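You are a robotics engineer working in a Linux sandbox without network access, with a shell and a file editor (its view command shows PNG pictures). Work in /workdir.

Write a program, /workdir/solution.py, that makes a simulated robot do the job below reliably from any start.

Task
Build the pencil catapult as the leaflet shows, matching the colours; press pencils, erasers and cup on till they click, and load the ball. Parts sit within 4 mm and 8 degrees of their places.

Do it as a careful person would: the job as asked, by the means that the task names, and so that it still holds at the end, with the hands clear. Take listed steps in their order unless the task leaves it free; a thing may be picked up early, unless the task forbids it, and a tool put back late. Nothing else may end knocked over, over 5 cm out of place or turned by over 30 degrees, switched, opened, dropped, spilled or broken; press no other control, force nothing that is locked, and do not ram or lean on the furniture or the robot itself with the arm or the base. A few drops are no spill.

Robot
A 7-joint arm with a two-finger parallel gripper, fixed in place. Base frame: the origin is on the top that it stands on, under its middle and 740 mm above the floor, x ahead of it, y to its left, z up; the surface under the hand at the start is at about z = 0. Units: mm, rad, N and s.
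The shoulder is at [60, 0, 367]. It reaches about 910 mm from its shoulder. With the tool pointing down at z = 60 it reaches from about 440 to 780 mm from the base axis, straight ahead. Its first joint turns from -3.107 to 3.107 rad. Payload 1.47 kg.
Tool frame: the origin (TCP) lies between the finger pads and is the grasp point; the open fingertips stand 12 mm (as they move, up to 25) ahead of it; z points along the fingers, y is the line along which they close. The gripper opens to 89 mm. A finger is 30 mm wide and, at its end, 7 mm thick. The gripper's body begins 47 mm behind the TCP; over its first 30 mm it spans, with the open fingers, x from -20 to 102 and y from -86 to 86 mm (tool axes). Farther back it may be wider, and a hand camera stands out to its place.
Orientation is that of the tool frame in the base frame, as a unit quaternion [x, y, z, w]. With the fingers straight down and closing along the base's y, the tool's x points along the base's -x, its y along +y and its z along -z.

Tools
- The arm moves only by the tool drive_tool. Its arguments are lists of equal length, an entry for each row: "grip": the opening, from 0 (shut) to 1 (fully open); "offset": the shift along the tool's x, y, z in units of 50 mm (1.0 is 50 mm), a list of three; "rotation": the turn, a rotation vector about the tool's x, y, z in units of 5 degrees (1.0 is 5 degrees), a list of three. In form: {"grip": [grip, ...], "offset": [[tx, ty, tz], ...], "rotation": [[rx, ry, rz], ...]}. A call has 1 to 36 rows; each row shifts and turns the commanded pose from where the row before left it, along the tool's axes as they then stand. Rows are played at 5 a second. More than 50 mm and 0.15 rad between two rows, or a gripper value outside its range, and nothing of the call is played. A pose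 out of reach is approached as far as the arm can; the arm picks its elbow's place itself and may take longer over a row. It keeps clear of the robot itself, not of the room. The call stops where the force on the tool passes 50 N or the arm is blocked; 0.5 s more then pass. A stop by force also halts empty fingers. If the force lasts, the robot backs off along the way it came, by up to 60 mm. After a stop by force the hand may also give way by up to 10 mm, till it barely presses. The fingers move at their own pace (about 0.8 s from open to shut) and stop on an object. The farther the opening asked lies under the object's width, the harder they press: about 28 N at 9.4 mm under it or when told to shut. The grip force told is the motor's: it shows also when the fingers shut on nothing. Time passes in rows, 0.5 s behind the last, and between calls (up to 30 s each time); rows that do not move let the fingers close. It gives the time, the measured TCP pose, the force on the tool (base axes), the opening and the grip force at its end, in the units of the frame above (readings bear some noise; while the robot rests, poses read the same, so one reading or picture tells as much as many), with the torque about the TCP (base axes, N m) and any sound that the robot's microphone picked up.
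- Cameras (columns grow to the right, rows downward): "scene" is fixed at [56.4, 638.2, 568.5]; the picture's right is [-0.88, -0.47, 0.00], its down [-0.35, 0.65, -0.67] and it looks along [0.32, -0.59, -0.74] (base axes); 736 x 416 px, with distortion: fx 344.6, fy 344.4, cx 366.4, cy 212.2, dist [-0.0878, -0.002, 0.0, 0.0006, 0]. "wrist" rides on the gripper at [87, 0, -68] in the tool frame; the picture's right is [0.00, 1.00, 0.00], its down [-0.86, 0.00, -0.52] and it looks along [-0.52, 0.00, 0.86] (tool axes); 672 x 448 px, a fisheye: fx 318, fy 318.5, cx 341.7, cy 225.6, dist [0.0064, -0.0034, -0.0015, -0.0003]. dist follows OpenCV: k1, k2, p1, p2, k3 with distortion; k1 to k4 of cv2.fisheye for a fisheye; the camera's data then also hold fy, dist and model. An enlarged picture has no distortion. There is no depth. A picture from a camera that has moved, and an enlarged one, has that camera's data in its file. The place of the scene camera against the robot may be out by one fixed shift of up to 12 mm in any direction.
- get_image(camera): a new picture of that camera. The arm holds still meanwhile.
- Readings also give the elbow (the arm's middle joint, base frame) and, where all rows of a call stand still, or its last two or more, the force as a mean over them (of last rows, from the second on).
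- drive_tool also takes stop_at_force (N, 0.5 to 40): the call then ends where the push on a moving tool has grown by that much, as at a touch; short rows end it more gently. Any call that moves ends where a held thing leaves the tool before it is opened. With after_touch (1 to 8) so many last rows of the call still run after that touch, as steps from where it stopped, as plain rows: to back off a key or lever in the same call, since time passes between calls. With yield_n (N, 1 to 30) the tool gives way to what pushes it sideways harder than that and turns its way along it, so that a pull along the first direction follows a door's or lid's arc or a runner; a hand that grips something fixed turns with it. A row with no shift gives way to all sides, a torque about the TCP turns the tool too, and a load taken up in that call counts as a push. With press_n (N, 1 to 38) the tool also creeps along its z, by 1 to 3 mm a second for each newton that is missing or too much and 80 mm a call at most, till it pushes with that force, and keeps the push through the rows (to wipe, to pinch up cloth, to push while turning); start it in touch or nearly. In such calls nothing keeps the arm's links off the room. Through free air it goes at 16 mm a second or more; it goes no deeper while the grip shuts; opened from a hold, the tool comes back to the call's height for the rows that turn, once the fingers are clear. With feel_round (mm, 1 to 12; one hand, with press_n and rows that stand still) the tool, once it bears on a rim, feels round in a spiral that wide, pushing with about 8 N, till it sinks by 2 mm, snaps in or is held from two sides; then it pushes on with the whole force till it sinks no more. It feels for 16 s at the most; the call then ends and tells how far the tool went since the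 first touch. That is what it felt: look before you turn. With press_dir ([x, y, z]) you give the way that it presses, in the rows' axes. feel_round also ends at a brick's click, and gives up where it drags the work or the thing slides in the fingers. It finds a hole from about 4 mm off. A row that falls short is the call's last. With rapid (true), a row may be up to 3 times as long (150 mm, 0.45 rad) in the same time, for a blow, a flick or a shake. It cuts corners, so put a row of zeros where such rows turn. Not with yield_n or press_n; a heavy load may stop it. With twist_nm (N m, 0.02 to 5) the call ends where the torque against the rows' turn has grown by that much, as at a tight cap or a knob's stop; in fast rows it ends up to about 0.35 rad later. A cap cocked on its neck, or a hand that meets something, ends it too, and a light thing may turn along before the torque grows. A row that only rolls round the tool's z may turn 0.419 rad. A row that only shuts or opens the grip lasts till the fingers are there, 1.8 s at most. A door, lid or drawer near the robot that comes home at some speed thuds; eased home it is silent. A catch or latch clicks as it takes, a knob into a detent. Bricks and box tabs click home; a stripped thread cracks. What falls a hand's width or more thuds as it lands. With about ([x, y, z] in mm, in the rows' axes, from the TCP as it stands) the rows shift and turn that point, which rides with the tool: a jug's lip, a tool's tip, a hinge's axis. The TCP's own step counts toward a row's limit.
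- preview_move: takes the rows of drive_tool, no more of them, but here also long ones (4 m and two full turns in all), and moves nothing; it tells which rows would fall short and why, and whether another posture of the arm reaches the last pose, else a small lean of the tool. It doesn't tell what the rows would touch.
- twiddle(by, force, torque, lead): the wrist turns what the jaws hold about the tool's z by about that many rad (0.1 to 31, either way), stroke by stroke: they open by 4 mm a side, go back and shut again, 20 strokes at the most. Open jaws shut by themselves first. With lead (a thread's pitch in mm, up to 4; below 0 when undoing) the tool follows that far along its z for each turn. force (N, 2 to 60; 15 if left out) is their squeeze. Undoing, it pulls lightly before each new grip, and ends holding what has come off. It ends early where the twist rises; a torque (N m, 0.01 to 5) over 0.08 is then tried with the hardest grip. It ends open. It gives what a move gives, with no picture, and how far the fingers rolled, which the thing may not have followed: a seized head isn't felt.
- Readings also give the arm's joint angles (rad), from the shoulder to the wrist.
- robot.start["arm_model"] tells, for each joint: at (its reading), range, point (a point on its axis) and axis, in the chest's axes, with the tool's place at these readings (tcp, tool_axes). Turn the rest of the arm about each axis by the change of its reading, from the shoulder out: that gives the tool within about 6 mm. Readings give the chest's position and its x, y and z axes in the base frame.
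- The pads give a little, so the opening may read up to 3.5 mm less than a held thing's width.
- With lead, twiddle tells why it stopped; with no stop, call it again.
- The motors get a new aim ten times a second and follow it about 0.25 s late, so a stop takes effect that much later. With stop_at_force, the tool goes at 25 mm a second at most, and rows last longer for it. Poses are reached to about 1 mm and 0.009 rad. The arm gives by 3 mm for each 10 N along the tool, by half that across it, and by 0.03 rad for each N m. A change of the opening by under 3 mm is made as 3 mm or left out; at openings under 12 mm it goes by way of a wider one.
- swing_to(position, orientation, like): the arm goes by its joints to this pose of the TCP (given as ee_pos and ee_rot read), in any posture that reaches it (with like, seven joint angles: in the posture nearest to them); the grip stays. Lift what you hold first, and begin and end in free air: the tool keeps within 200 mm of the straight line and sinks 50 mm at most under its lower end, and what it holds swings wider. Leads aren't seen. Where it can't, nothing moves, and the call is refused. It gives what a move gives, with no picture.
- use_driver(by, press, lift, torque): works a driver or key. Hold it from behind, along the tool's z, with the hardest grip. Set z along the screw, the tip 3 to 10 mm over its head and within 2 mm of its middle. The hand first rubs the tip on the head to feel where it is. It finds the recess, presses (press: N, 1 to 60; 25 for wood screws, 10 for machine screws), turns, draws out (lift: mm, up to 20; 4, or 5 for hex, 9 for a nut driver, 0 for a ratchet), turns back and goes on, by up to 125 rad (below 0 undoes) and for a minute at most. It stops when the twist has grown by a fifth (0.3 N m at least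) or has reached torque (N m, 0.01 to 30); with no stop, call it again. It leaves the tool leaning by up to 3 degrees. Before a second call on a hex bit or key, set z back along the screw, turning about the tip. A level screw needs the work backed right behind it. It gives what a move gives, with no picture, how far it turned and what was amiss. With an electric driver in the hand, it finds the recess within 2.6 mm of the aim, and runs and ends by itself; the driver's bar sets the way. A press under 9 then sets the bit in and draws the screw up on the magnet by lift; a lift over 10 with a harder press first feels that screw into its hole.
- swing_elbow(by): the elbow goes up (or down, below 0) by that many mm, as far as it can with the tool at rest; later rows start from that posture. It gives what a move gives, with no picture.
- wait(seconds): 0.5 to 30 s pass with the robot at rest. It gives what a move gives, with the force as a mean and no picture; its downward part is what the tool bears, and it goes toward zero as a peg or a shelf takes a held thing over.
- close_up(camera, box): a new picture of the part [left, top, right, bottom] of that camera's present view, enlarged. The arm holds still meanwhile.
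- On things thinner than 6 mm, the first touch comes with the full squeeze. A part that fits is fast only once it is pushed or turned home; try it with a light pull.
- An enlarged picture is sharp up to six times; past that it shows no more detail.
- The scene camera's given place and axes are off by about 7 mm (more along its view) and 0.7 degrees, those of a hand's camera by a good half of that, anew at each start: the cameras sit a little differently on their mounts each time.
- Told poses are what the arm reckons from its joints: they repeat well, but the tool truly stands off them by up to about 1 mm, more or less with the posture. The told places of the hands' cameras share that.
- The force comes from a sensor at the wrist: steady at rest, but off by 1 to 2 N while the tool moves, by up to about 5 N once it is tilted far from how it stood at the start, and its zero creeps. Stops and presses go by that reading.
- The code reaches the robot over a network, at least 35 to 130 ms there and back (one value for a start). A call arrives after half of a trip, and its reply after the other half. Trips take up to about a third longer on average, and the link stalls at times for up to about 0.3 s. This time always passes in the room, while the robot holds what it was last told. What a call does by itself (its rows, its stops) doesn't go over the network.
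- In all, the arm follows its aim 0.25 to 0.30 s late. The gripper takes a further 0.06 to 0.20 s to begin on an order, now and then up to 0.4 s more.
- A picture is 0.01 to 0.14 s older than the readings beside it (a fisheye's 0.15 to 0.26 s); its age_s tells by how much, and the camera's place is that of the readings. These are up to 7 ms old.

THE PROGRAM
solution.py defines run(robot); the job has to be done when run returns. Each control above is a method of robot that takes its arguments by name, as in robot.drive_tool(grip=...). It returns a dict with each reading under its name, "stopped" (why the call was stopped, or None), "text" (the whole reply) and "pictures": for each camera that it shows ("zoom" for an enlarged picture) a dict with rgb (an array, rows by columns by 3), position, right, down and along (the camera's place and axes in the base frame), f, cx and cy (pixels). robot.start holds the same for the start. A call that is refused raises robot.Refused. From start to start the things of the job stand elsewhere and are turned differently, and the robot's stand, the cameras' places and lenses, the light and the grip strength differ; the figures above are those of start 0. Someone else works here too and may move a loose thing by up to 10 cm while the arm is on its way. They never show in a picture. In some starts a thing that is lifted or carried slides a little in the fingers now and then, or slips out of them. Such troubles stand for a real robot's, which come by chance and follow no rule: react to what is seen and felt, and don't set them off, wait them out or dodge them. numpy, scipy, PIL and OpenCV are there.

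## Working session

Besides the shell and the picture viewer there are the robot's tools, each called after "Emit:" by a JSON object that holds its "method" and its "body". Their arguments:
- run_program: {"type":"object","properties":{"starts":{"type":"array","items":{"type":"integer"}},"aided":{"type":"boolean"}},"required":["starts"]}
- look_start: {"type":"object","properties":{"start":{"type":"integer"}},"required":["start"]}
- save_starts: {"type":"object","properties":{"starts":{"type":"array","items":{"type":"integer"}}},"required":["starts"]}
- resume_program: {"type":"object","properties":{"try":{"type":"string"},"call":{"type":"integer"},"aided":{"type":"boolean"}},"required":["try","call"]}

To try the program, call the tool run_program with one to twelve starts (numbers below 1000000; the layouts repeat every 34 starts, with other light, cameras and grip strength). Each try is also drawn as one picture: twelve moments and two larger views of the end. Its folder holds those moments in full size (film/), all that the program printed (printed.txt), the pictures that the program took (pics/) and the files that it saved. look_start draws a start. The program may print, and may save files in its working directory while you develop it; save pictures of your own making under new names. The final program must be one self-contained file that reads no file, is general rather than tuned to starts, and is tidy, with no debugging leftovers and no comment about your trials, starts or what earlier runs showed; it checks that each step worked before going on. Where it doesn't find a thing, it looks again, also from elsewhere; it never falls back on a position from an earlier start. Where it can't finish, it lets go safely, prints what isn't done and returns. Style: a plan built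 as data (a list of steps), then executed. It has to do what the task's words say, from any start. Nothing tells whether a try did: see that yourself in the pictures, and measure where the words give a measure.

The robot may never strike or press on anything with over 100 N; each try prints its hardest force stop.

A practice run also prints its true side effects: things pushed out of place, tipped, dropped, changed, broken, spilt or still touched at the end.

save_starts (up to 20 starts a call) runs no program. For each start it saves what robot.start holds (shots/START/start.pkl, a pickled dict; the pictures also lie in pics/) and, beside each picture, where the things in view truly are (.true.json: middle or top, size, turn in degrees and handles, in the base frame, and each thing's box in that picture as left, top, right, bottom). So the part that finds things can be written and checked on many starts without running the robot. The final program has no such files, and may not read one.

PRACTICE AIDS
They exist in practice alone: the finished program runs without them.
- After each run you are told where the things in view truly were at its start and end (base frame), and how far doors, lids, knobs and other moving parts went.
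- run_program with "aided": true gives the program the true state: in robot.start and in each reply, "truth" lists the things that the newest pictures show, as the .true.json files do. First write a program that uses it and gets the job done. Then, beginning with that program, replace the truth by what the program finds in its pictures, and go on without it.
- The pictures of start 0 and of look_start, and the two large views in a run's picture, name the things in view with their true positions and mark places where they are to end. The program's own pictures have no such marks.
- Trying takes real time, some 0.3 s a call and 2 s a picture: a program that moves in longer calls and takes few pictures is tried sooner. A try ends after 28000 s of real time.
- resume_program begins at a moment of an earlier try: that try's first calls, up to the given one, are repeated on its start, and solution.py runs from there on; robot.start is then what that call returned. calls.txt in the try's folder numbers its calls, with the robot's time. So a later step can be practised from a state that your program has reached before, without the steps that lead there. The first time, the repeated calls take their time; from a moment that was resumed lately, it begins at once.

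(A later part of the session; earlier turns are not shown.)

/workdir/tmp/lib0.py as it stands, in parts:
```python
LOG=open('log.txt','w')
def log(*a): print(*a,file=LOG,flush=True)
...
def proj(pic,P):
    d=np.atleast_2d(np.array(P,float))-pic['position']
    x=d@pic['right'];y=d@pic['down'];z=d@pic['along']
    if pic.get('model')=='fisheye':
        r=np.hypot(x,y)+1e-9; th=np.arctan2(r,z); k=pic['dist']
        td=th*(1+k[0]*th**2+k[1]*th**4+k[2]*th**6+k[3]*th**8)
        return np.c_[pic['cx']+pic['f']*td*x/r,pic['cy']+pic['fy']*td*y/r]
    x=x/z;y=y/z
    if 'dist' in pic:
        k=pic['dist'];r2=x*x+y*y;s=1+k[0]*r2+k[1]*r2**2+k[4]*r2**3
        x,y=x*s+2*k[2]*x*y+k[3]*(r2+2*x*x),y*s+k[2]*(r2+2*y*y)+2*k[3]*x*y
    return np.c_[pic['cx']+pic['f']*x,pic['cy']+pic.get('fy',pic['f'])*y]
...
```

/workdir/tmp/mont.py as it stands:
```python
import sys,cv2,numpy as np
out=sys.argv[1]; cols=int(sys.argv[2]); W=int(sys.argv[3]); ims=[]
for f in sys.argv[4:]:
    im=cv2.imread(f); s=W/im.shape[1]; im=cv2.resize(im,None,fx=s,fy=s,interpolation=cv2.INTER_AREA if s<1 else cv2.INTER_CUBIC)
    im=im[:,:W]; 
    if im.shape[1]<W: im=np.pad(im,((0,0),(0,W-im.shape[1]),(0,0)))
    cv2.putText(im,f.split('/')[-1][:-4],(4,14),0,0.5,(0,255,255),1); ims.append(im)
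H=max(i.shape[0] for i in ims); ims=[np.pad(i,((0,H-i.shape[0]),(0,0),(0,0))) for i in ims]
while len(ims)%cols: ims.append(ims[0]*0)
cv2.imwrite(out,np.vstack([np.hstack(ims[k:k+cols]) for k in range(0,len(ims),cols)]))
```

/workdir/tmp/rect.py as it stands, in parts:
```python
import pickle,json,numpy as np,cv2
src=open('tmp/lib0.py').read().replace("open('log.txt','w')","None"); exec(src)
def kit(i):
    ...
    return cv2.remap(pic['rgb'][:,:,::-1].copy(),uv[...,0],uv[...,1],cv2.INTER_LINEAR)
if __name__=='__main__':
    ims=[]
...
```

```bash
cd /workdir; grep -v '^[0-9]' runs/008_start5/log.txt | cut -c1-150; grep '^[0-9]' runs/008_start5/log.txt | head -4; cd runs/008_start5/pics; python3 ../../../tmp/mont.py ../../../tmp/m.png 3 500 0{04,10,14,20,24,26,28,30,32,34}_wrist.png
```

```text
cal [270.1 195.  211.2] [-0.4 -0.6 -0.1] [ 0.    0.   -0.11] [0.688, -0.456, 0.065, 2.838, 0.042, 0.759, -2.424]
cal [369.8 195.  158.6] [-0.2 -0.4 -0.1] [0.28 0.13 0.16] [0.576, 0.304, -0.145, 2.178, 0.278, 1.164, -2.894]
cal [319.  209.  191.4] [ 0.1 -0.  -0.2] [0.04 0.16 0.17] [0.656, -0.188, -0.061, 2.677, 0.253, 0.705, -1.96]
cal [333.  257.9 211.2] [ 0.2 -0.6  0.5] [-0.   -0.16 -0.16] [0.588, -0.131, 0.169, 2.55, 0.031, 0.719, -0.836]
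cal [333.  158.2 158.6] [0.3 0.3 0. ] [-0.16  0.27  0.24] [0.717, -0.194, -0.389, 2.855, 0.997, 0.506, -2.143]
cal [327.1 189.1 192.5] [-0.1  0.1  0.3] [-0.04 -0.1   0.14] [0.403, -0.403, 0.339, 2.983, 0.667, 0.237, -0.675]
cal [296.8 195.  188.6] [0.  0.3 0.6] [ 0.22 -0.27  0.06] [1.033, -0.452, -0.281, 2.988, -1.241, 0.499, 1.852]
cal [335.6 180.4 260.7] [-0.3  0.2  0.7] [ 0.1  -0.09  0.2 ] [1.543, -1.138, -1.204, 2.702, -0.759, 0.986, -0.752]
cal [347.6 197.6 260.7] [-0.  -0.1  0.3] [ 0.2   0.08 -0.05] [2.279, -1.19, -1.384, 2.136, -0.754, 1.702, -2.002]
sur [350.8 496.9 210.9] [ -0.9 -42.    7.1] [0.1  0.22 2.94] [3.058, -1.307, -1.623, 1.597, -0.869, 1.494, -1.548]
sur [325.2 544.4 236.7] [ -1.1 -45.5   6.7] [0.6  0.5  5.46] [3.061, -1.192, -1.566, 1.833, -1.176, 1.295, -0.11]
sur [335.6 -34.6 240.7] [ 56.9 -42.2   0.2] [0.75 0.68 5.62] [1.304, -1.67, -1.29, 2.299, -1.005, 1.744, -1.276]
sur [293.9   2.5 236.7] [ 53.2 -46.9   0.5] [0.52 0.44 5.39] [1.407, -1.658, -1.176, 2.503, -1.112, 1.927, -1.861]
sur [260.7 232.3 208.6] [ 30.6 -50.1   3.7] [0.65 0.58 5.48] [1.97, -1.62, -1.408, 2.468, -0.944, 1.606, -1.368]
sur [366.9 248.8 349.4] [ 29.7 -41.4   3.6] [0.55 0.54 5.56] [2.231, -1.274, -1.002, 2.257, -1.138, 1.775, -1.599]
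sur [262.1 -13.5 337.1] [ 55.2 -50.8   0.7] [0.8  0.25 5.65] [1.375, -1.585, -0.75, 2.574, -1.0, 2.059, -1.124]
sur [110.9  38.3 393.4] [ 66.8 -69.5  -3. ] [-3.5  -0.79  6.39] [0.96, -1.826, -0.705, 2.548, -0.316, 2.04, -1.04]
 [330. 195. 200.] [ 51.2 -57.8  -9.8] [-3.77 -0.94  6.44] [1.972, -1.368, -1.367, 2.524, -1.323, 1.581, -1.71]
step [330. 195. 110.] [ 53.2 -63.7  -9.5] [-3.77 -0.94  6.33] [1.984, -1.412, -1.649, 2.546, -1.58, 1.454, -1.693]
step [330.2 195.  110. ] [ 52.9 -63.7  -9.5] [-3.77 -0.94  6.33] [1.984, -1.412, -1.649, 2.546, -1.58, 1.454, -1.693]
step [330.5 195.  110. ] [ 53.  -62.9  -9.4] [-3.77 -0.94  6.33] [1.988, -1.412, -1.651, 2.545, -1.578, 1.454, -1.691]
step [330.8 195.  110. ] [ 52.8 -62.9  -9.4] [-3.77 -0.94  6.33] [1.988, -1.412, -1.651, 2.545, -1.578, 1.454, -1.691]
step [331. 195. 110.] [ 52.5 -62.9  -9.4] [-3.77 -0.94  6.33] [1.988, -1.412, -1.651, 2.545, -1.578, 1.454, -1.691]
step [331.2 195.  110. ] [ 53.2 -63.4  -9.6] [-3.77 -0.94  6.33] [1.988, -1.41, -1.651, 2.541, -1.578, 1.454, -1.693]
step [331.5 195.  110. ] [ 53.  -63.4  -9.6] [-3.77 -0.94  6.44] [1.988, -1.41, -1.651, 2.543, -1.578, 1.454, -1.693]
step [331.8 195.  110. ] [ 52.8 -63.4  -9.6] [-3.77 -0.94  6.33] [1.988, -1.41, -1.651, 2.543, -1.578, 1.454, -1.693]
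step [332. 195. 110.] [ 52.5 -63.4  -9.6] [-3.77 -0.94  6.33] [1.988, -1.41, -1.651, 2.543, -1.578, 1.454, -1.693]
step [332.  194.8 110. ] [ 52.5 -63.2  -9.6] [-3.77 -0.94  6.33] [1.988, -1.41, -1.651, 2.543, -1.578, 1.454, -1.693]
step [332.  194.5 110. ] [ 52.5 -62.9  -9.6] [-3.77 -0.94  6.33] [1.988, -1.41, -1.651, 2.543, -1.578, 1.454, -1.693]
step [332.  194.2 110. ] [ 52.5 -62.6  -9.6] [-3.77 -0.94  6.33] [1.988, -1.41, -1.651, 2.543, -1.578, 1.454, -1.693]
step [332. 194. 110.] [ 53.  -63.7  -9.7] [-3.77 -0.94  6.44] [1.984, -1.41, -1.651, 2.543, -1.578, 1.452, -1.698]
step [332.  193.8 110. ] [ 53.  -63.4  -9.7] [-3.77 -0.94  6.44] [1.984, -1.41, -1.651, 2.543, -1.578, 1.452, -1.698]
0.8531830310821533 ['stopped', 'text', 'taken']
0.9516868591308594 
1.2231903076171875 
0.9701113700866699 [ WARN:0@0.017] global loadsave.cpp:275 findDecoder imread_('010_wrist.png'): can't open/read file: check file path/integrity
Traceback (most recent call last):
  File "/workdir/runs/008_start5/pics/../../../tmp/mont.py", line 4, in <module>
    im=cv2.imread(f); s=W/im.shape[1]; im=cv2.resize(im,None,fx=s,fy=s,interpolation=cv2.INTER_AREA if s<1 else cv2.INTER_CUBIC)
                          ^^^^^^^^
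AttributeError: 'NoneType' object has no attribute 'shape'
```

View /workdir/tmp/m.png

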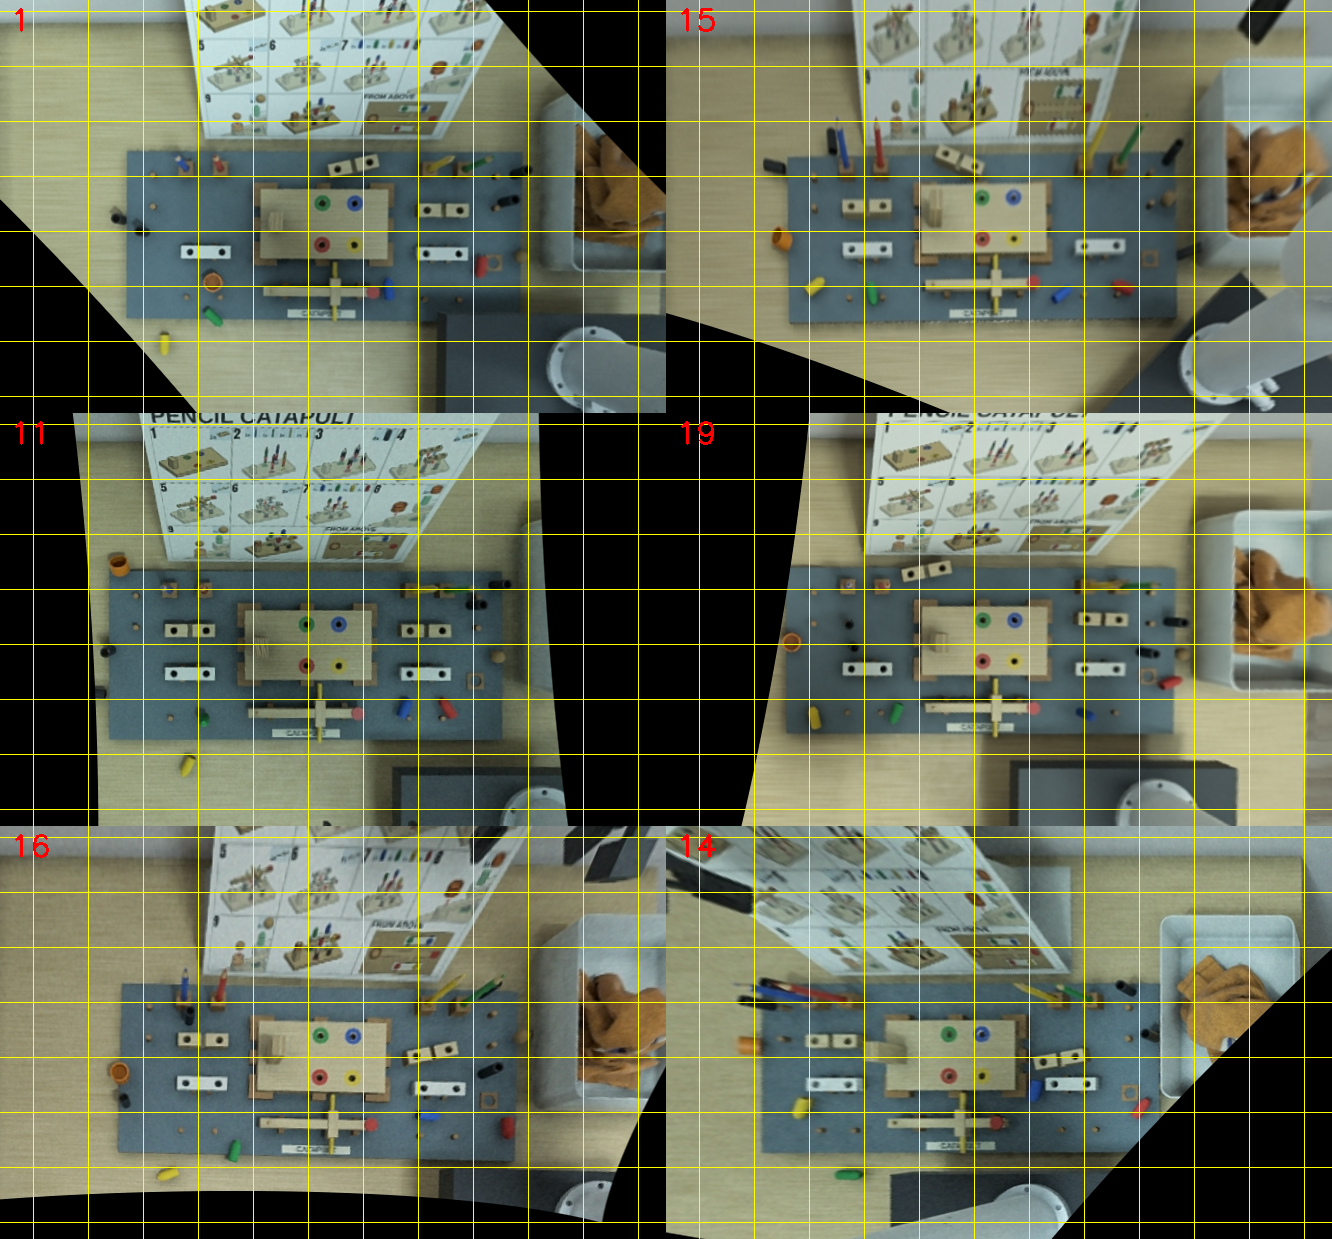

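```bash
cd /workdir; python3 - <<'EOF'
import pickle,cv2,numpy as np
st,out=pickle.load(open('runs/008_start5/cal.pkl','rb'))
ims=[cv2.resize(out[i][5]['rgb'][:,:,::-1],None,fx=.72,fy=.72,interpolation=cv2.INTER_AREA) for i in (1,4,9,11,13,14,15,16,17)]
cv2.imwrite('tmp/m.png',np.vstack([np.hstack(ims[k:k+3]) for k in (0,3,6)]))
EOF
```

```text
(no output)
```

View /workdir/tmp/m.png

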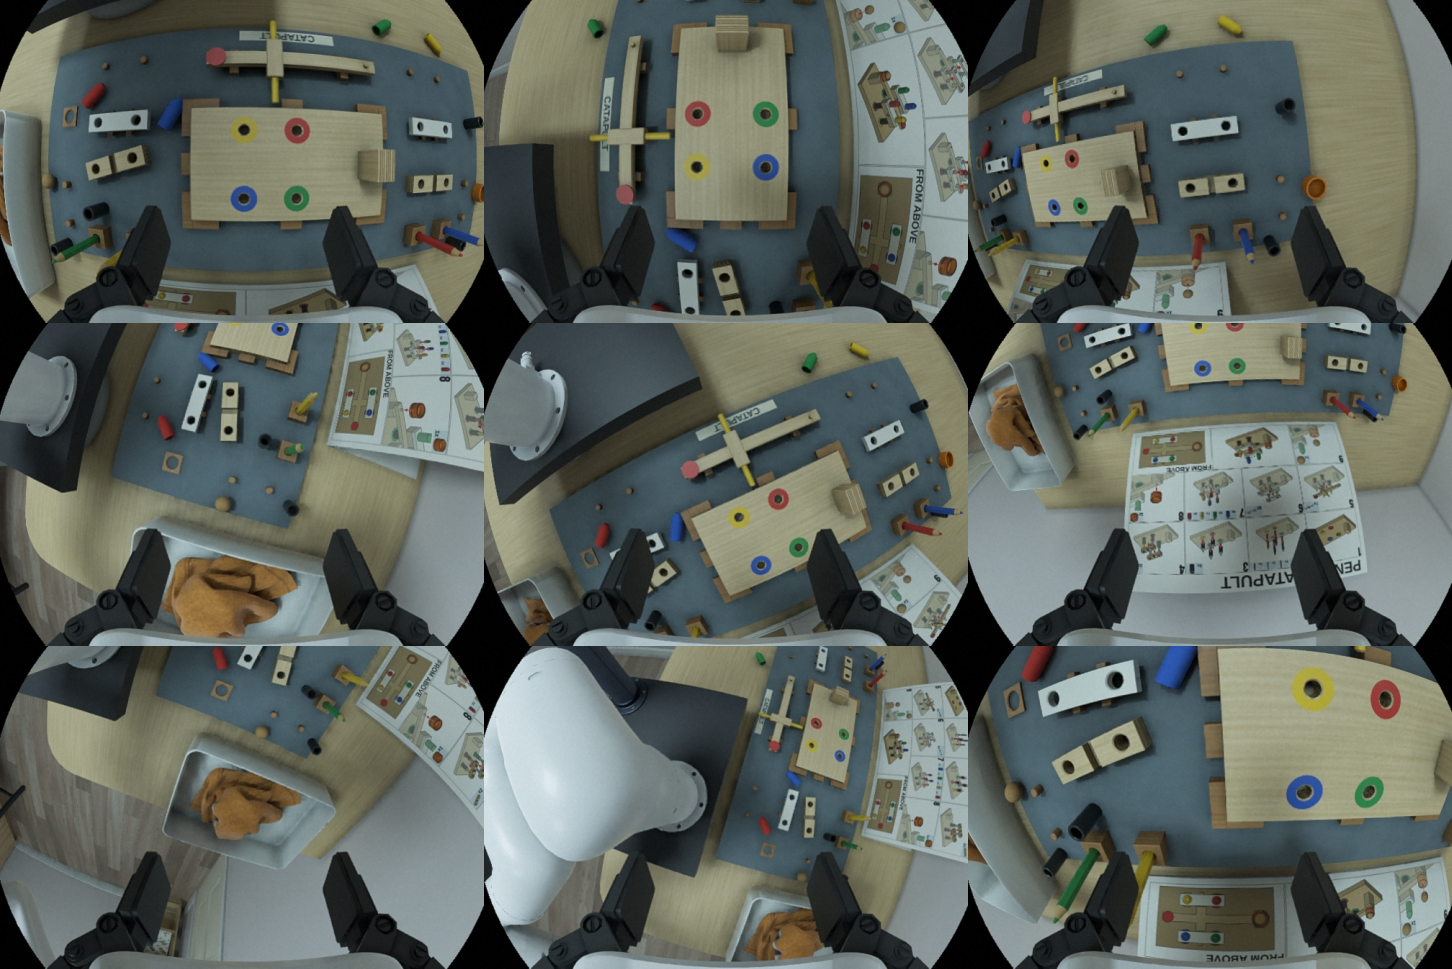

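```bash
cd /workdir; cat > tmp/cal.py <<'EOF'
import pickle,cv2,numpy as np
from scipy.spatial.transform import Rotation as Rot
from scipy.optimize import least_squares
from scipy.ndimage import map_coordinates
src=open('tmp/lib0.py').read().replace("open('log.txt','w')","None"); exec(src)
st,out=pickle.load(open('runs/008_start5/cal.pkl','rb'))
def corr(pic,d):
    A=np.column_stack([pic['right'],pic['down'],pic['along']]); A=Rot.from_matrix(A).as_matrix()
    B=A@Rot.from_rotvec(d[3:6]).as_matrix(); q=dict(pic)
    q.update(position=pic['position']+A@d[:3],right=B[:,0],down=B[:,1],along=B[:,2])
    if len(d)>6: q['f']=pic['f']*(1+d[6]); q['fy']=pic['fy']*(1+d[6])
    return q
def ring(pic,c):
    c=np.array(c,float); a=np.linspace(0,2*np.pi,48,endpoint=False); u=np.c_[np.cos(a),np.sin(a),0*a]; R=13.
    for span in (6,3,2):
        r=R+np.linspace(-span,span,41)
        P=c+u[:,None]*r[None,:,None]; uv=proj(pic,P.reshape(-1,3))
        im=pic['rgb'].astype(float)
        v=np.stack([map_coordinates(im[...,k],uv.T[::-1],order=3) for k in range(3)],-1).reshape(48,41,3)
        if span==6: v=v/v.sum(2,keepdims=True); v[:,:8]=v[:,8:9]
        g=np.linalg.norm(np.gradient(v,axis=1),axis=2); k=g[:,1:-1].argmax(1)+1; i=np.arange(48)
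        e=r[k]+(r[1]-r[0])*0.5*(g[i,k-1]-g[i,k+1])/(g[i,k-1]-2*g[i,k]+g[i,k+1]-1e-9)
        s=least_squares(lambda x:u[:,:2]@x[:2]+x[2]-e,[0,0,R],loss='cauchy',f_scale=.3); c[:2]+=s.x[:2]; R=s.x[2]
    return c,R,np.median(abs(s.fun))
P0=np.array([[294,167,31],[294,223,31],[372,167,31],[372,223,31.]])
obs=[]
d=np.zeros(6)
for rep in range(2):
    obs=[]
    for i in list(range(9))+[13]+list(range(17,len(out))):
        pic=corr(out[i][5],d); m=[ring(pic,p) for p in P0]
        if rep and (i<9 or i>16): print(i,np.round([x[0][:2] for x in m]).mean(0) if 0 else np.mean([x[0][:2] for x in m],0).round(2),np.round([x[1] for x in m],2),np.round([x[2] for x in m],2),out[i][1])
        if i<18: obs.append((out[i][5],proj(pic,[x[0] for x in m])))
    def res(x): return np.concatenate([(proj(corr(p,x[:6]),x[6:].reshape(4,3))-uv).ravel() for p,uv in obs])
    s=least_squares(res,np.r_[d,P0.ravel()],loss='soft_l1'); d=s.x[:6]; P0=s.x[6:].reshape(4,3)
    print(d[:3].round(2),np.degrees(d[3:]).round(2),P0.round(2).tolist(),np.std(s.fun))
print(s.fun.reshape(-1,4,2).mean(1).round(2).tolist())
print(np.sqrt(np.diag(np.linalg.inv(s.jac.T@s.jac)))[:9]*np.std(s.fun))
pickle.dump([corr(o[5],d) for o in out],open('tmp/calpics.pkl','wb'))
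EOF
python3 tmp/cal.py
```

```text
/workdir/tmp/cal.py:20: RuntimeWarning: invalid value encountered in divide
  if span==6: v=v/v.sum(2,keepdims=True); v[:,:8]=v[:,8:9]
Traceback (most recent call last):
  File "/workdir/tmp/cal.py", line 31, in <module>
    pic=corr(out[i][5],d); m=[ring(pic,p) for p in P0]
                              ~~~~^^^^^^^
  File "/workdir/tmp/cal.py", line 23, in ring
    s=least_squares(lambda x:u[:,:2]@x[:2]+x[2]-e,[0,0,R],loss='cauchy',f_scale=.3); c[:2]+=s.x[:2]; R=s.x[2]
ValueError: Residuals are not finite in the initial point.
```

```bash
cd /workdir; python3 - <<'EOF'
import pickle,cv2,numpy as np
src=open('tmp/lib0.py').read().replace("open('log.txt','w')","None"); exec(src)
st,out=pickle.load(open('runs/008_start5/cal.pkl','rb'))
P0=np.array([[294,167,31],[294,223,31],[372,167,31],[372,223,31.]])
for i in list(range(9))+[13,17]:
    print(i,proj(out[i][5],P0).round(0).tolist())
EOF
sed -i 's/v=v\/v.sum(2,keepdims=True)/v=v\/(v.sum(2,keepdims=True)+1)/' tmp/cal.py; python3 tmp/cal.py
```

```text
0 [[309.0, 187.0], [375.0, 186.0], [314.0, 260.0], [371.0, 260.0]]
1 [[303.0, 171.0], [380.0, 171.0], [303.0, 278.0], [380.0, 278.0]]
2 [[283.0, 217.0], [331.0, 168.0], [350.0, 277.0], [399.0, 235.0]]
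3 [[300.0, 251.0], [296.0, 198.0], [381.0, 251.0], [385.0, 198.0]]
4 [[288.0, 263.0], [288.0, 186.0], [395.0, 264.0], [396.0, 187.0]]
5 [[332.0, 281.0], [284.0, 235.0], [399.0, 217.0], [351.0, 168.0]]
6 [[377.0, 274.0], [309.0, 274.0], [377.0, 179.0], [309.0, 179.0]]
7 [[300.0, 246.0], [309.0, 193.0], [373.0, 259.0], [383.0, 206.0]]
8 [[320.0, 183.0], [374.0, 193.0], [308.0, 257.0], [361.0, 266.0]]
13 [[326.0, 277.0], [383.0, 251.0], [361.0, 350.0], [416.0, 326.0]]
17 [[427.0, 39.0], [547.0, 53.0], [422.0, 208.0], [525.0, 207.0]]
[ 0.97 -2.06  4.54] [-0.42 -0.3  -0.17] [[293.65, 165.97, 29.66], [294.1, 219.8, 32.62], [371.76, 166.2, 32.26], [374.19, 219.34, 28.85]] 2.0203505095641776
0 [333.36 192.84] [15.67 15.56 17.67 15.95] [1.01 0.9  1.02 0.96] [269.7 194.4 211.1]
1 [333.96 193.04] [15.58 14.94 12.23 15.47] [0.72 1.26 0.96 0.93] [369.6 194.6 158.5]
2 [333.83 192.96] [15.25 15.12 15.83 16.63] [1.   0.96 0.89 1.03] [319.1 209.  191.2]
3 [334.54 193.69] [11.28 15.02 13.24 17.33] [0.93 0.83 1.54 0.72] [333.2 257.3 211.7]
4 [334.38 191.68] [15.08 16.53 13.8  15.66] [0.7  1.36 0.91 1.04] [333.3 158.5 158.6]
5 [334.06 191.84] [13.41 15.01 15.98 14.24] [0.76 0.82 0.79 0.9 ] [327.  189.2 192.8]
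6 [333.54 193.08] [12.17 16.22 14.68 15.58] [0.96 0.73 0.99 1.03] [296.8 195.3 189.2]
7 [332.94 191.02] [14.51 16.56 13.15 16.66] [0.69 1.1  0.8  0.77] [335.3 180.6 261.4]
8 [334.71 192.39] [17.23 15.58 15.72 15.88] [0.97 0.81 1.26 0.84] [347.6 197.5 261. ]
17 [333.04 191.71] [14.61 12.93 17.15 14.03] [0.97 0.58 0.75 0.72] [383.2 131.3 100.5]
18 [334.73 191.44] [15.44 14.29 14.43 15.02] [0.84 0.84 1.16 0.75] [383.2 131.3 100.5]
19 [332.91 191.  ] [13.11 14.08 11.24 14.05] [0.97 0.92 0.81 0.78] [383.5 132.1 100.6]
20 [332.98 192.41] [11.96 14.92 11.48 15.71] [0.61 0.74 1.15 1.  ] [383.5 132.1 100.6]
21 [334.2  191.62] [12.09 13.79 15.68 15.33] [0.81 0.78 1.02 0.89] [383.5 132.1 100.6]
22 [334.91 191.7 ] [12.77 13.2  14.67 12.05] [0.89 1.03 1.06 0.69] [384.5 131.6 100.4]
23 [334.24 192.13] [11.96 14.88 13.67 13.89] [0.75 0.8  0.79 1.  ] [384.5 131.6 100.4]
24 [333.12 192.56] [11.73 12.69 14.59 14.66] [0.88 0.68 1.09 0.86] [384.5 131.6 100.4]
25 [334.44 192.42] [12.63 14.06 14.69 17.12] [0.75 0.6  0.71 0.9 ] [384.5 131.6 100.4]
26 [331.79 191.2 ] [12.76 15.14 13.51 14.15] [1.21 1.02 0.59 0.83] [384.5 131.6 100.4]
27 [334.76 191.29] [12.33 15.98 15.9  14.92] [0.75 0.81 1.1  1.23] [384.5 131.6 100.4]
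28 [333.41 189.84] [15.   12.47  9.88 13.99] [0.85 0.69 0.99 0.75] [384.5 131.6 100.4]
29 [334.6  191.23] [13.3  13.54 16.98 15.31] [0.63 0.88 0.97 0.84] [385.  130.3 100.3]
30 [335.17 193.4 ] [12.75 12.51 14.67 15.11] [0.95 1.06 0.93 0.82] [385.  130.3 100.3]
[-2.05 -2.43  3.97] [-0.31  0.34  1.17] [[291.61, 165.53, 23.93], [293.57, 220.3, 36.68], [373.4, 165.49, 29.81], [377.55, 217.87, 25.3]] 1.7170060537719303
[[-0.62, 0.7], [0.09, 0.91], [-0.15, 0.5], [-1.02, 1.08], [-0.08, -0.25], [-0.61, 0.13], [0.82, 0.5], [0.58, -0.5], [-0.34, 0.11], [-0.04, -0.38], [0.27, -0.54]]
[2.30180353 2.30465612 1.88235115 0.00847419 0.00855855 0.01341816
 0.93949388 0.84402342 2.7126651 ]
```

```bash
cd /workdir; sed -i 's/\[\[294,167,31\],\[294,223,31\],\[372,167,31\],\[372,223,31.\]\]/[[299,191,31],[299,245,31],[370,191,31],[370,245,31.]]/' tmp/cal.py; sed -i 's/for rep in range(2)/for rep in range(3)/; s/if rep and/if rep==2 and/' tmp/cal.py; python3 tmp/cal.py
```

```text
[-0.11 -1.63 -4.9 ] [ 0.1  -0.18  0.05] [[297.29, 192.17, 27.76], [297.4, 248.1, 27.77], [369.13, 192.0, 27.91], [369.23, 247.93, 28.05]] 0.17380187447547243
[-0.11 -1.63 -4.9 ] [ 0.1  -0.18  0.05] [[297.29, 192.17, 27.76], [297.4, 248.1, 27.77], [369.13, 192.0, 27.91], [369.24, 247.93, 28.05]] 0.17393299314174188
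0 [333.49 219.97] [13.72 13.72 13.68 13.73] [0.13 0.13 0.16 0.15] [269.7 194.4 211.1]
1 [333.38 219.96] [13.91 13.82 13.81 13.78] [0.16 0.1  0.09 0.14] [369.6 194.6 158.5]
2 [333.38 219.94] [13.8  13.75 13.76 13.79] [0.16 0.08 0.15 0.13] [319.1 209.  191.2]
3 [333.25 220.19] [13.81 13.71 13.76 13.77] [0.22 0.13 0.15 0.13] [333.2 257.3 211.7]
4 [333.28 220.03] [13.78 13.79 13.8  13.73] [0.14 0.11 0.1  0.07] [333.3 158.5 158.6]
5 [333.43 220.05] [13.86 13.78 13.72 13.77] [0.19 0.12 0.11 0.12] [327.  189.2 192.8]
6 [333.2  219.94] [13.82 13.79 13.79 13.73] [0.12 0.12 0.1  0.12] [296.8 195.3 189.2]
7 [332.92 220.13] [13.69 13.7  13.73 13.72] [0.2  0.11 0.12 0.15] [335.3 180.6 261.4]
8 [333.33 220.36] [13.75 13.74 13.64 13.76] [0.2  0.15 0.18 0.12] [347.6 197.5 261. ]
17 [333.22 220.1 ] [13.85 13.88 13.81 13.85] [0.07 0.05 0.08 0.07] [383.2 131.3 100.5]
18 [333.08 219.95] [13.81 13.86 13.8  13.84] [0.05 0.04 0.06 0.06] [383.2 131.3 100.5]
19 [333.02 220.03] [13.83 13.86 13.79 13.84] [0.07 0.03 0.07 0.06] [383.5 132.1 100.6]
20 [332.95 220.03] [13.81 13.86 13.78 13.83] [0.05 0.05 0.08 0.06] [383.5 132.1 100.6]
21 [332.95 220.03] [13.83 13.85 13.79 13.83] [0.06 0.04 0.07 0.06] [383.5 132.1 100.6]
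22 [333.13 220.13] [13.85 13.87 13.8  13.86] [0.06 0.05 0.08 0.06] [384.5 131.6 100.4]
23 [333.04 220.12] [13.86 13.87 13.78 13.85] [0.06 0.05 0.08 0.06] [384.5 131.6 100.4]
24 [333.04 220.12] [13.83 13.87 13.78 13.85] [0.05 0.04 0.07 0.05] [384.5 131.6 100.4]
25 [333.04 220.11] [13.85 13.87 13.79 13.85] [0.05 0.04 0.07 0.06] [384.5 131.6 100.4]
26 [333.06 220.12] [13.84 13.87 13.79 13.86] [0.05 0.05 0.08 0.06] [384.5 131.6 100.4]
27 [333.02 220.08] [13.82 13.86 13.77 13.85] [0.05 0.04 0.07 0.04] [384.5 131.6 100.4]
28 [333.04 220.12] [13.84 13.87 13.79 13.86] [0.06 0.05 0.08 0.05] [384.5 131.6 100.4]
29 [332.89 219.81] [13.85 13.85 13.82 13.85] [0.07 0.04 0.07 0.05] [385.  130.3 100.3]
30 [332.88 219.8 ] [13.85 13.85 13.83 13.85] [0.06 0.05 0.08 0.05] [385.  130.3 100.3]
[-0.11 -1.63 -4.9 ] [ 0.1  -0.18  0.05] [[297.29, 192.17, 27.76], [297.4, 248.1, 27.77], [369.13, 192.0, 27.91], [369.24, 247.93, 28.05]] 0.1739325179797415
[[0.09, -0.21], [0.12, -0.15], [-0.01, -0.19], [0.01, 0.14], [-0.02, -0.02], [-0.14, 0.14], [-0.13, -0.07], [0.3, 0.13], [-0.27, -0.11], [0.11, 0.3], [-0.08, 0.07]]
[0.17164811 0.16214931 0.13689341 0.00058228 0.00062547 0.00094749
 0.0548874  0.05637798 0.18226666]
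```

```bash
cd /workdir
cat > tmp/rv.py <<'EOF'
import pickle,sys,numpy as np,cv2
src=open('tmp/lib0.py').read().replace("open('log.txt','w')","None"); exec(src)
pics=pickle.load(open('tmp/calpics.pkl','rb')); O=np.array([333.25,245.05,0])
def rect(pic,z,X,Y,S,grid=20):
    y,x=np.meshgrid(np.arange(Y[1],Y[0],-1/S),np.arange(X[1],X[0],-1/S))
    uv=proj(pic,np.c_[x.ravel(),y.ravel(),np.full(x.size,z)]+O).reshape(*x.shape,2).astype(np.float32)
    im=cv2.remap(pic['rgb'][:,:,::-1].copy(),uv[...,0],uv[...,1],cv2.INTER_CUBIC)
    im=(255*np.clip(im/200.,0,1)**0.7).astype(np.uint8); o=im.copy()
    for k in range(-1000,1000,grid):
        u=int(round((Y[1]-k)*S)); v=int(round((X[1]-k)*S))
        cv2.line(o,(u,0),(u,9999),(0,255,255),1); cv2.line(o,(0,v),(9999,v),(0,255,255),1)
    im=cv2.addWeighted(im,.75,o,.25,0)
    for k in range(-1000,1000,2*grid):
        cv2.putText(im,str(k),(int((Y[1]-k)*S)-10,10),0,.35,(0,0,255),1); cv2.putText(im,str(k),(0,int((X[1]-k)*S)+4),0,.35,(0,0,255),1)
    return im
if __name__=='__main__':
    X=(-190,170);S=1.8
    cv2.imwrite('tmp/m.png',np.hstack([rect(pics[9],11,X,(130,380),S),rect(pics[1],11,X,(-130,130),S),rect(pics[11],11,X,(-420,-130),S)]))
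    for i in (9,1,11): print(pics[i]['position']-O)
EOF
python3 tmp/rv.py
```

```text
[-33.8781964  215.79873034 320.00453214]
[ -5.67088185 -50.9805899  264.36882688]
[  47.02656931 -272.67116748  343.33069966]
```

View /workdir/tmp/m.png

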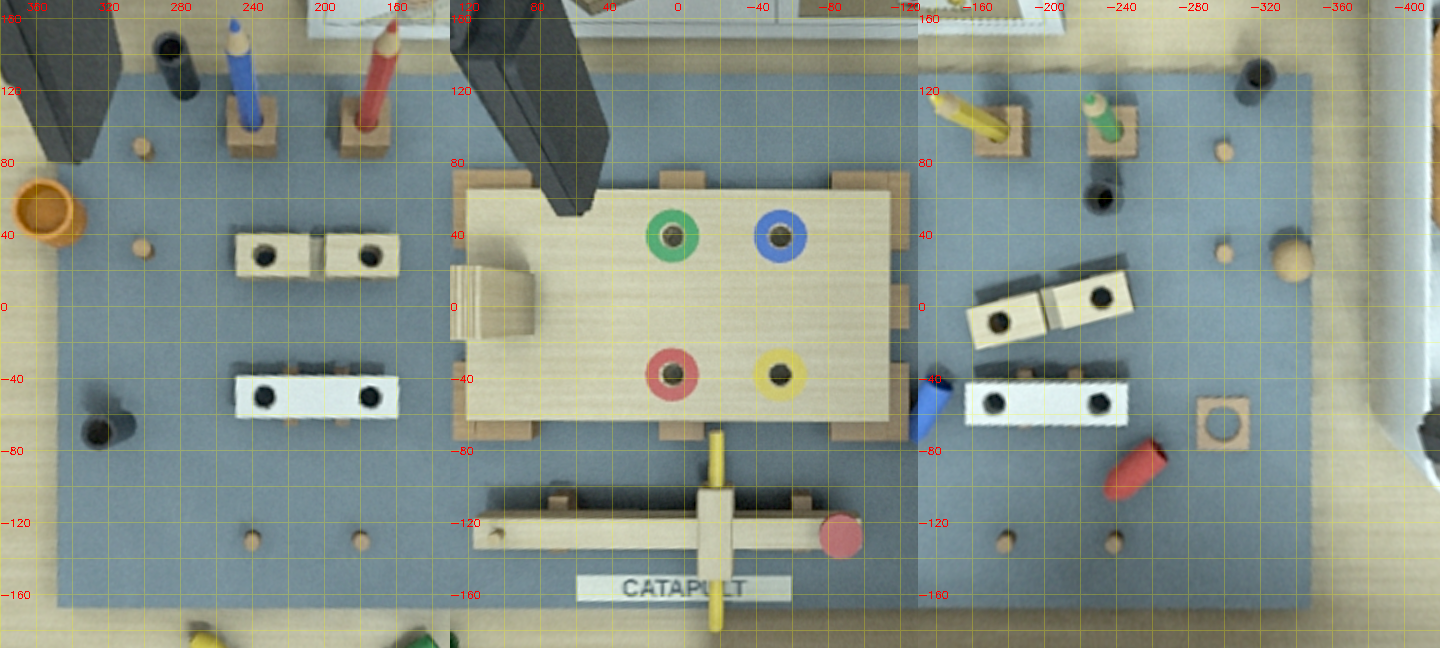

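```bash
cd /workdir; cat > tmp/ov.py <<'EOF'
import pickle,sys,numpy as np,cv2,itertools
from scipy.spatial.transform import Rotation as Rot
src=open('tmp/lib0.py').read().replace("open('log.txt','w')","None"); exec(src)
pics=pickle.load(open('tmp/calpics.pkl','rb')); O=np.array([333.25,245.05,0])
def seg(im,pic,a,b,col,S):
    P=np.linspace(a,b,30); uv=proj(pic,P)*S+(S-1)/2
    cv2.polylines(im,[(uv*16).astype(np.int32)],False,col,1,cv2.LINE_AA,4)
def box(im,pic,X,Y,Z,col,S,o=O):
    V=np.array(list(itertools.product(X,Y,Z)))+o
    for i in range(8):
        for k in (1,2,4):
            if i&k==0: seg(im,pic,V[i],V[i|k],col,S)
ims=[];S=1.1
for i in (14,11,15,16):
    pic=pics[i]; im=cv2.resize(pic['rgb'][:,:,::-1],None,fx=S,fy=S); im=(255*np.clip(im/220.,0,1)**0.8).astype(np.uint8)
    t=np.radians(float(sys.argv[1])); f=np.array([float(sys.argv[2]),0,0]); up=297*np.array([np.sin(t),0,np.cos(t)]); w=np.array([0,210,0])
    L=[f+w,f-w,f-w+up,f+w+up]
    for k in range(4): seg(im,pic,L[k]+O,L[(k+1)%4]+O,(0,0,255),S)
    box(im,pic,*eval(sys.argv[3]),(0,255,0),S)
    box(im,pic,*eval(sys.argv[4]),(255,255,0),S,0)
    X,Y=eval(sys.argv[5])
    seg(im,pic,O+[X,-600,0],O+[X,Y,0],(255,0,255),S); seg(im,pic,O+[-400,Y,0],O+[X,Y,0],(255,0,255),S)
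    ims.append(im)
cv2.imwrite('tmp/m.png',np.vstack([np.hstack(ims[k:k+2]) for k in (0,2)]))
EOF
python3 tmp/ov.py 25 155 "(-70,200),(-570,-385),(0,80)" "(-150,140),(-140,140),(75,100)" "360,640"
```

```text
(no output)
```

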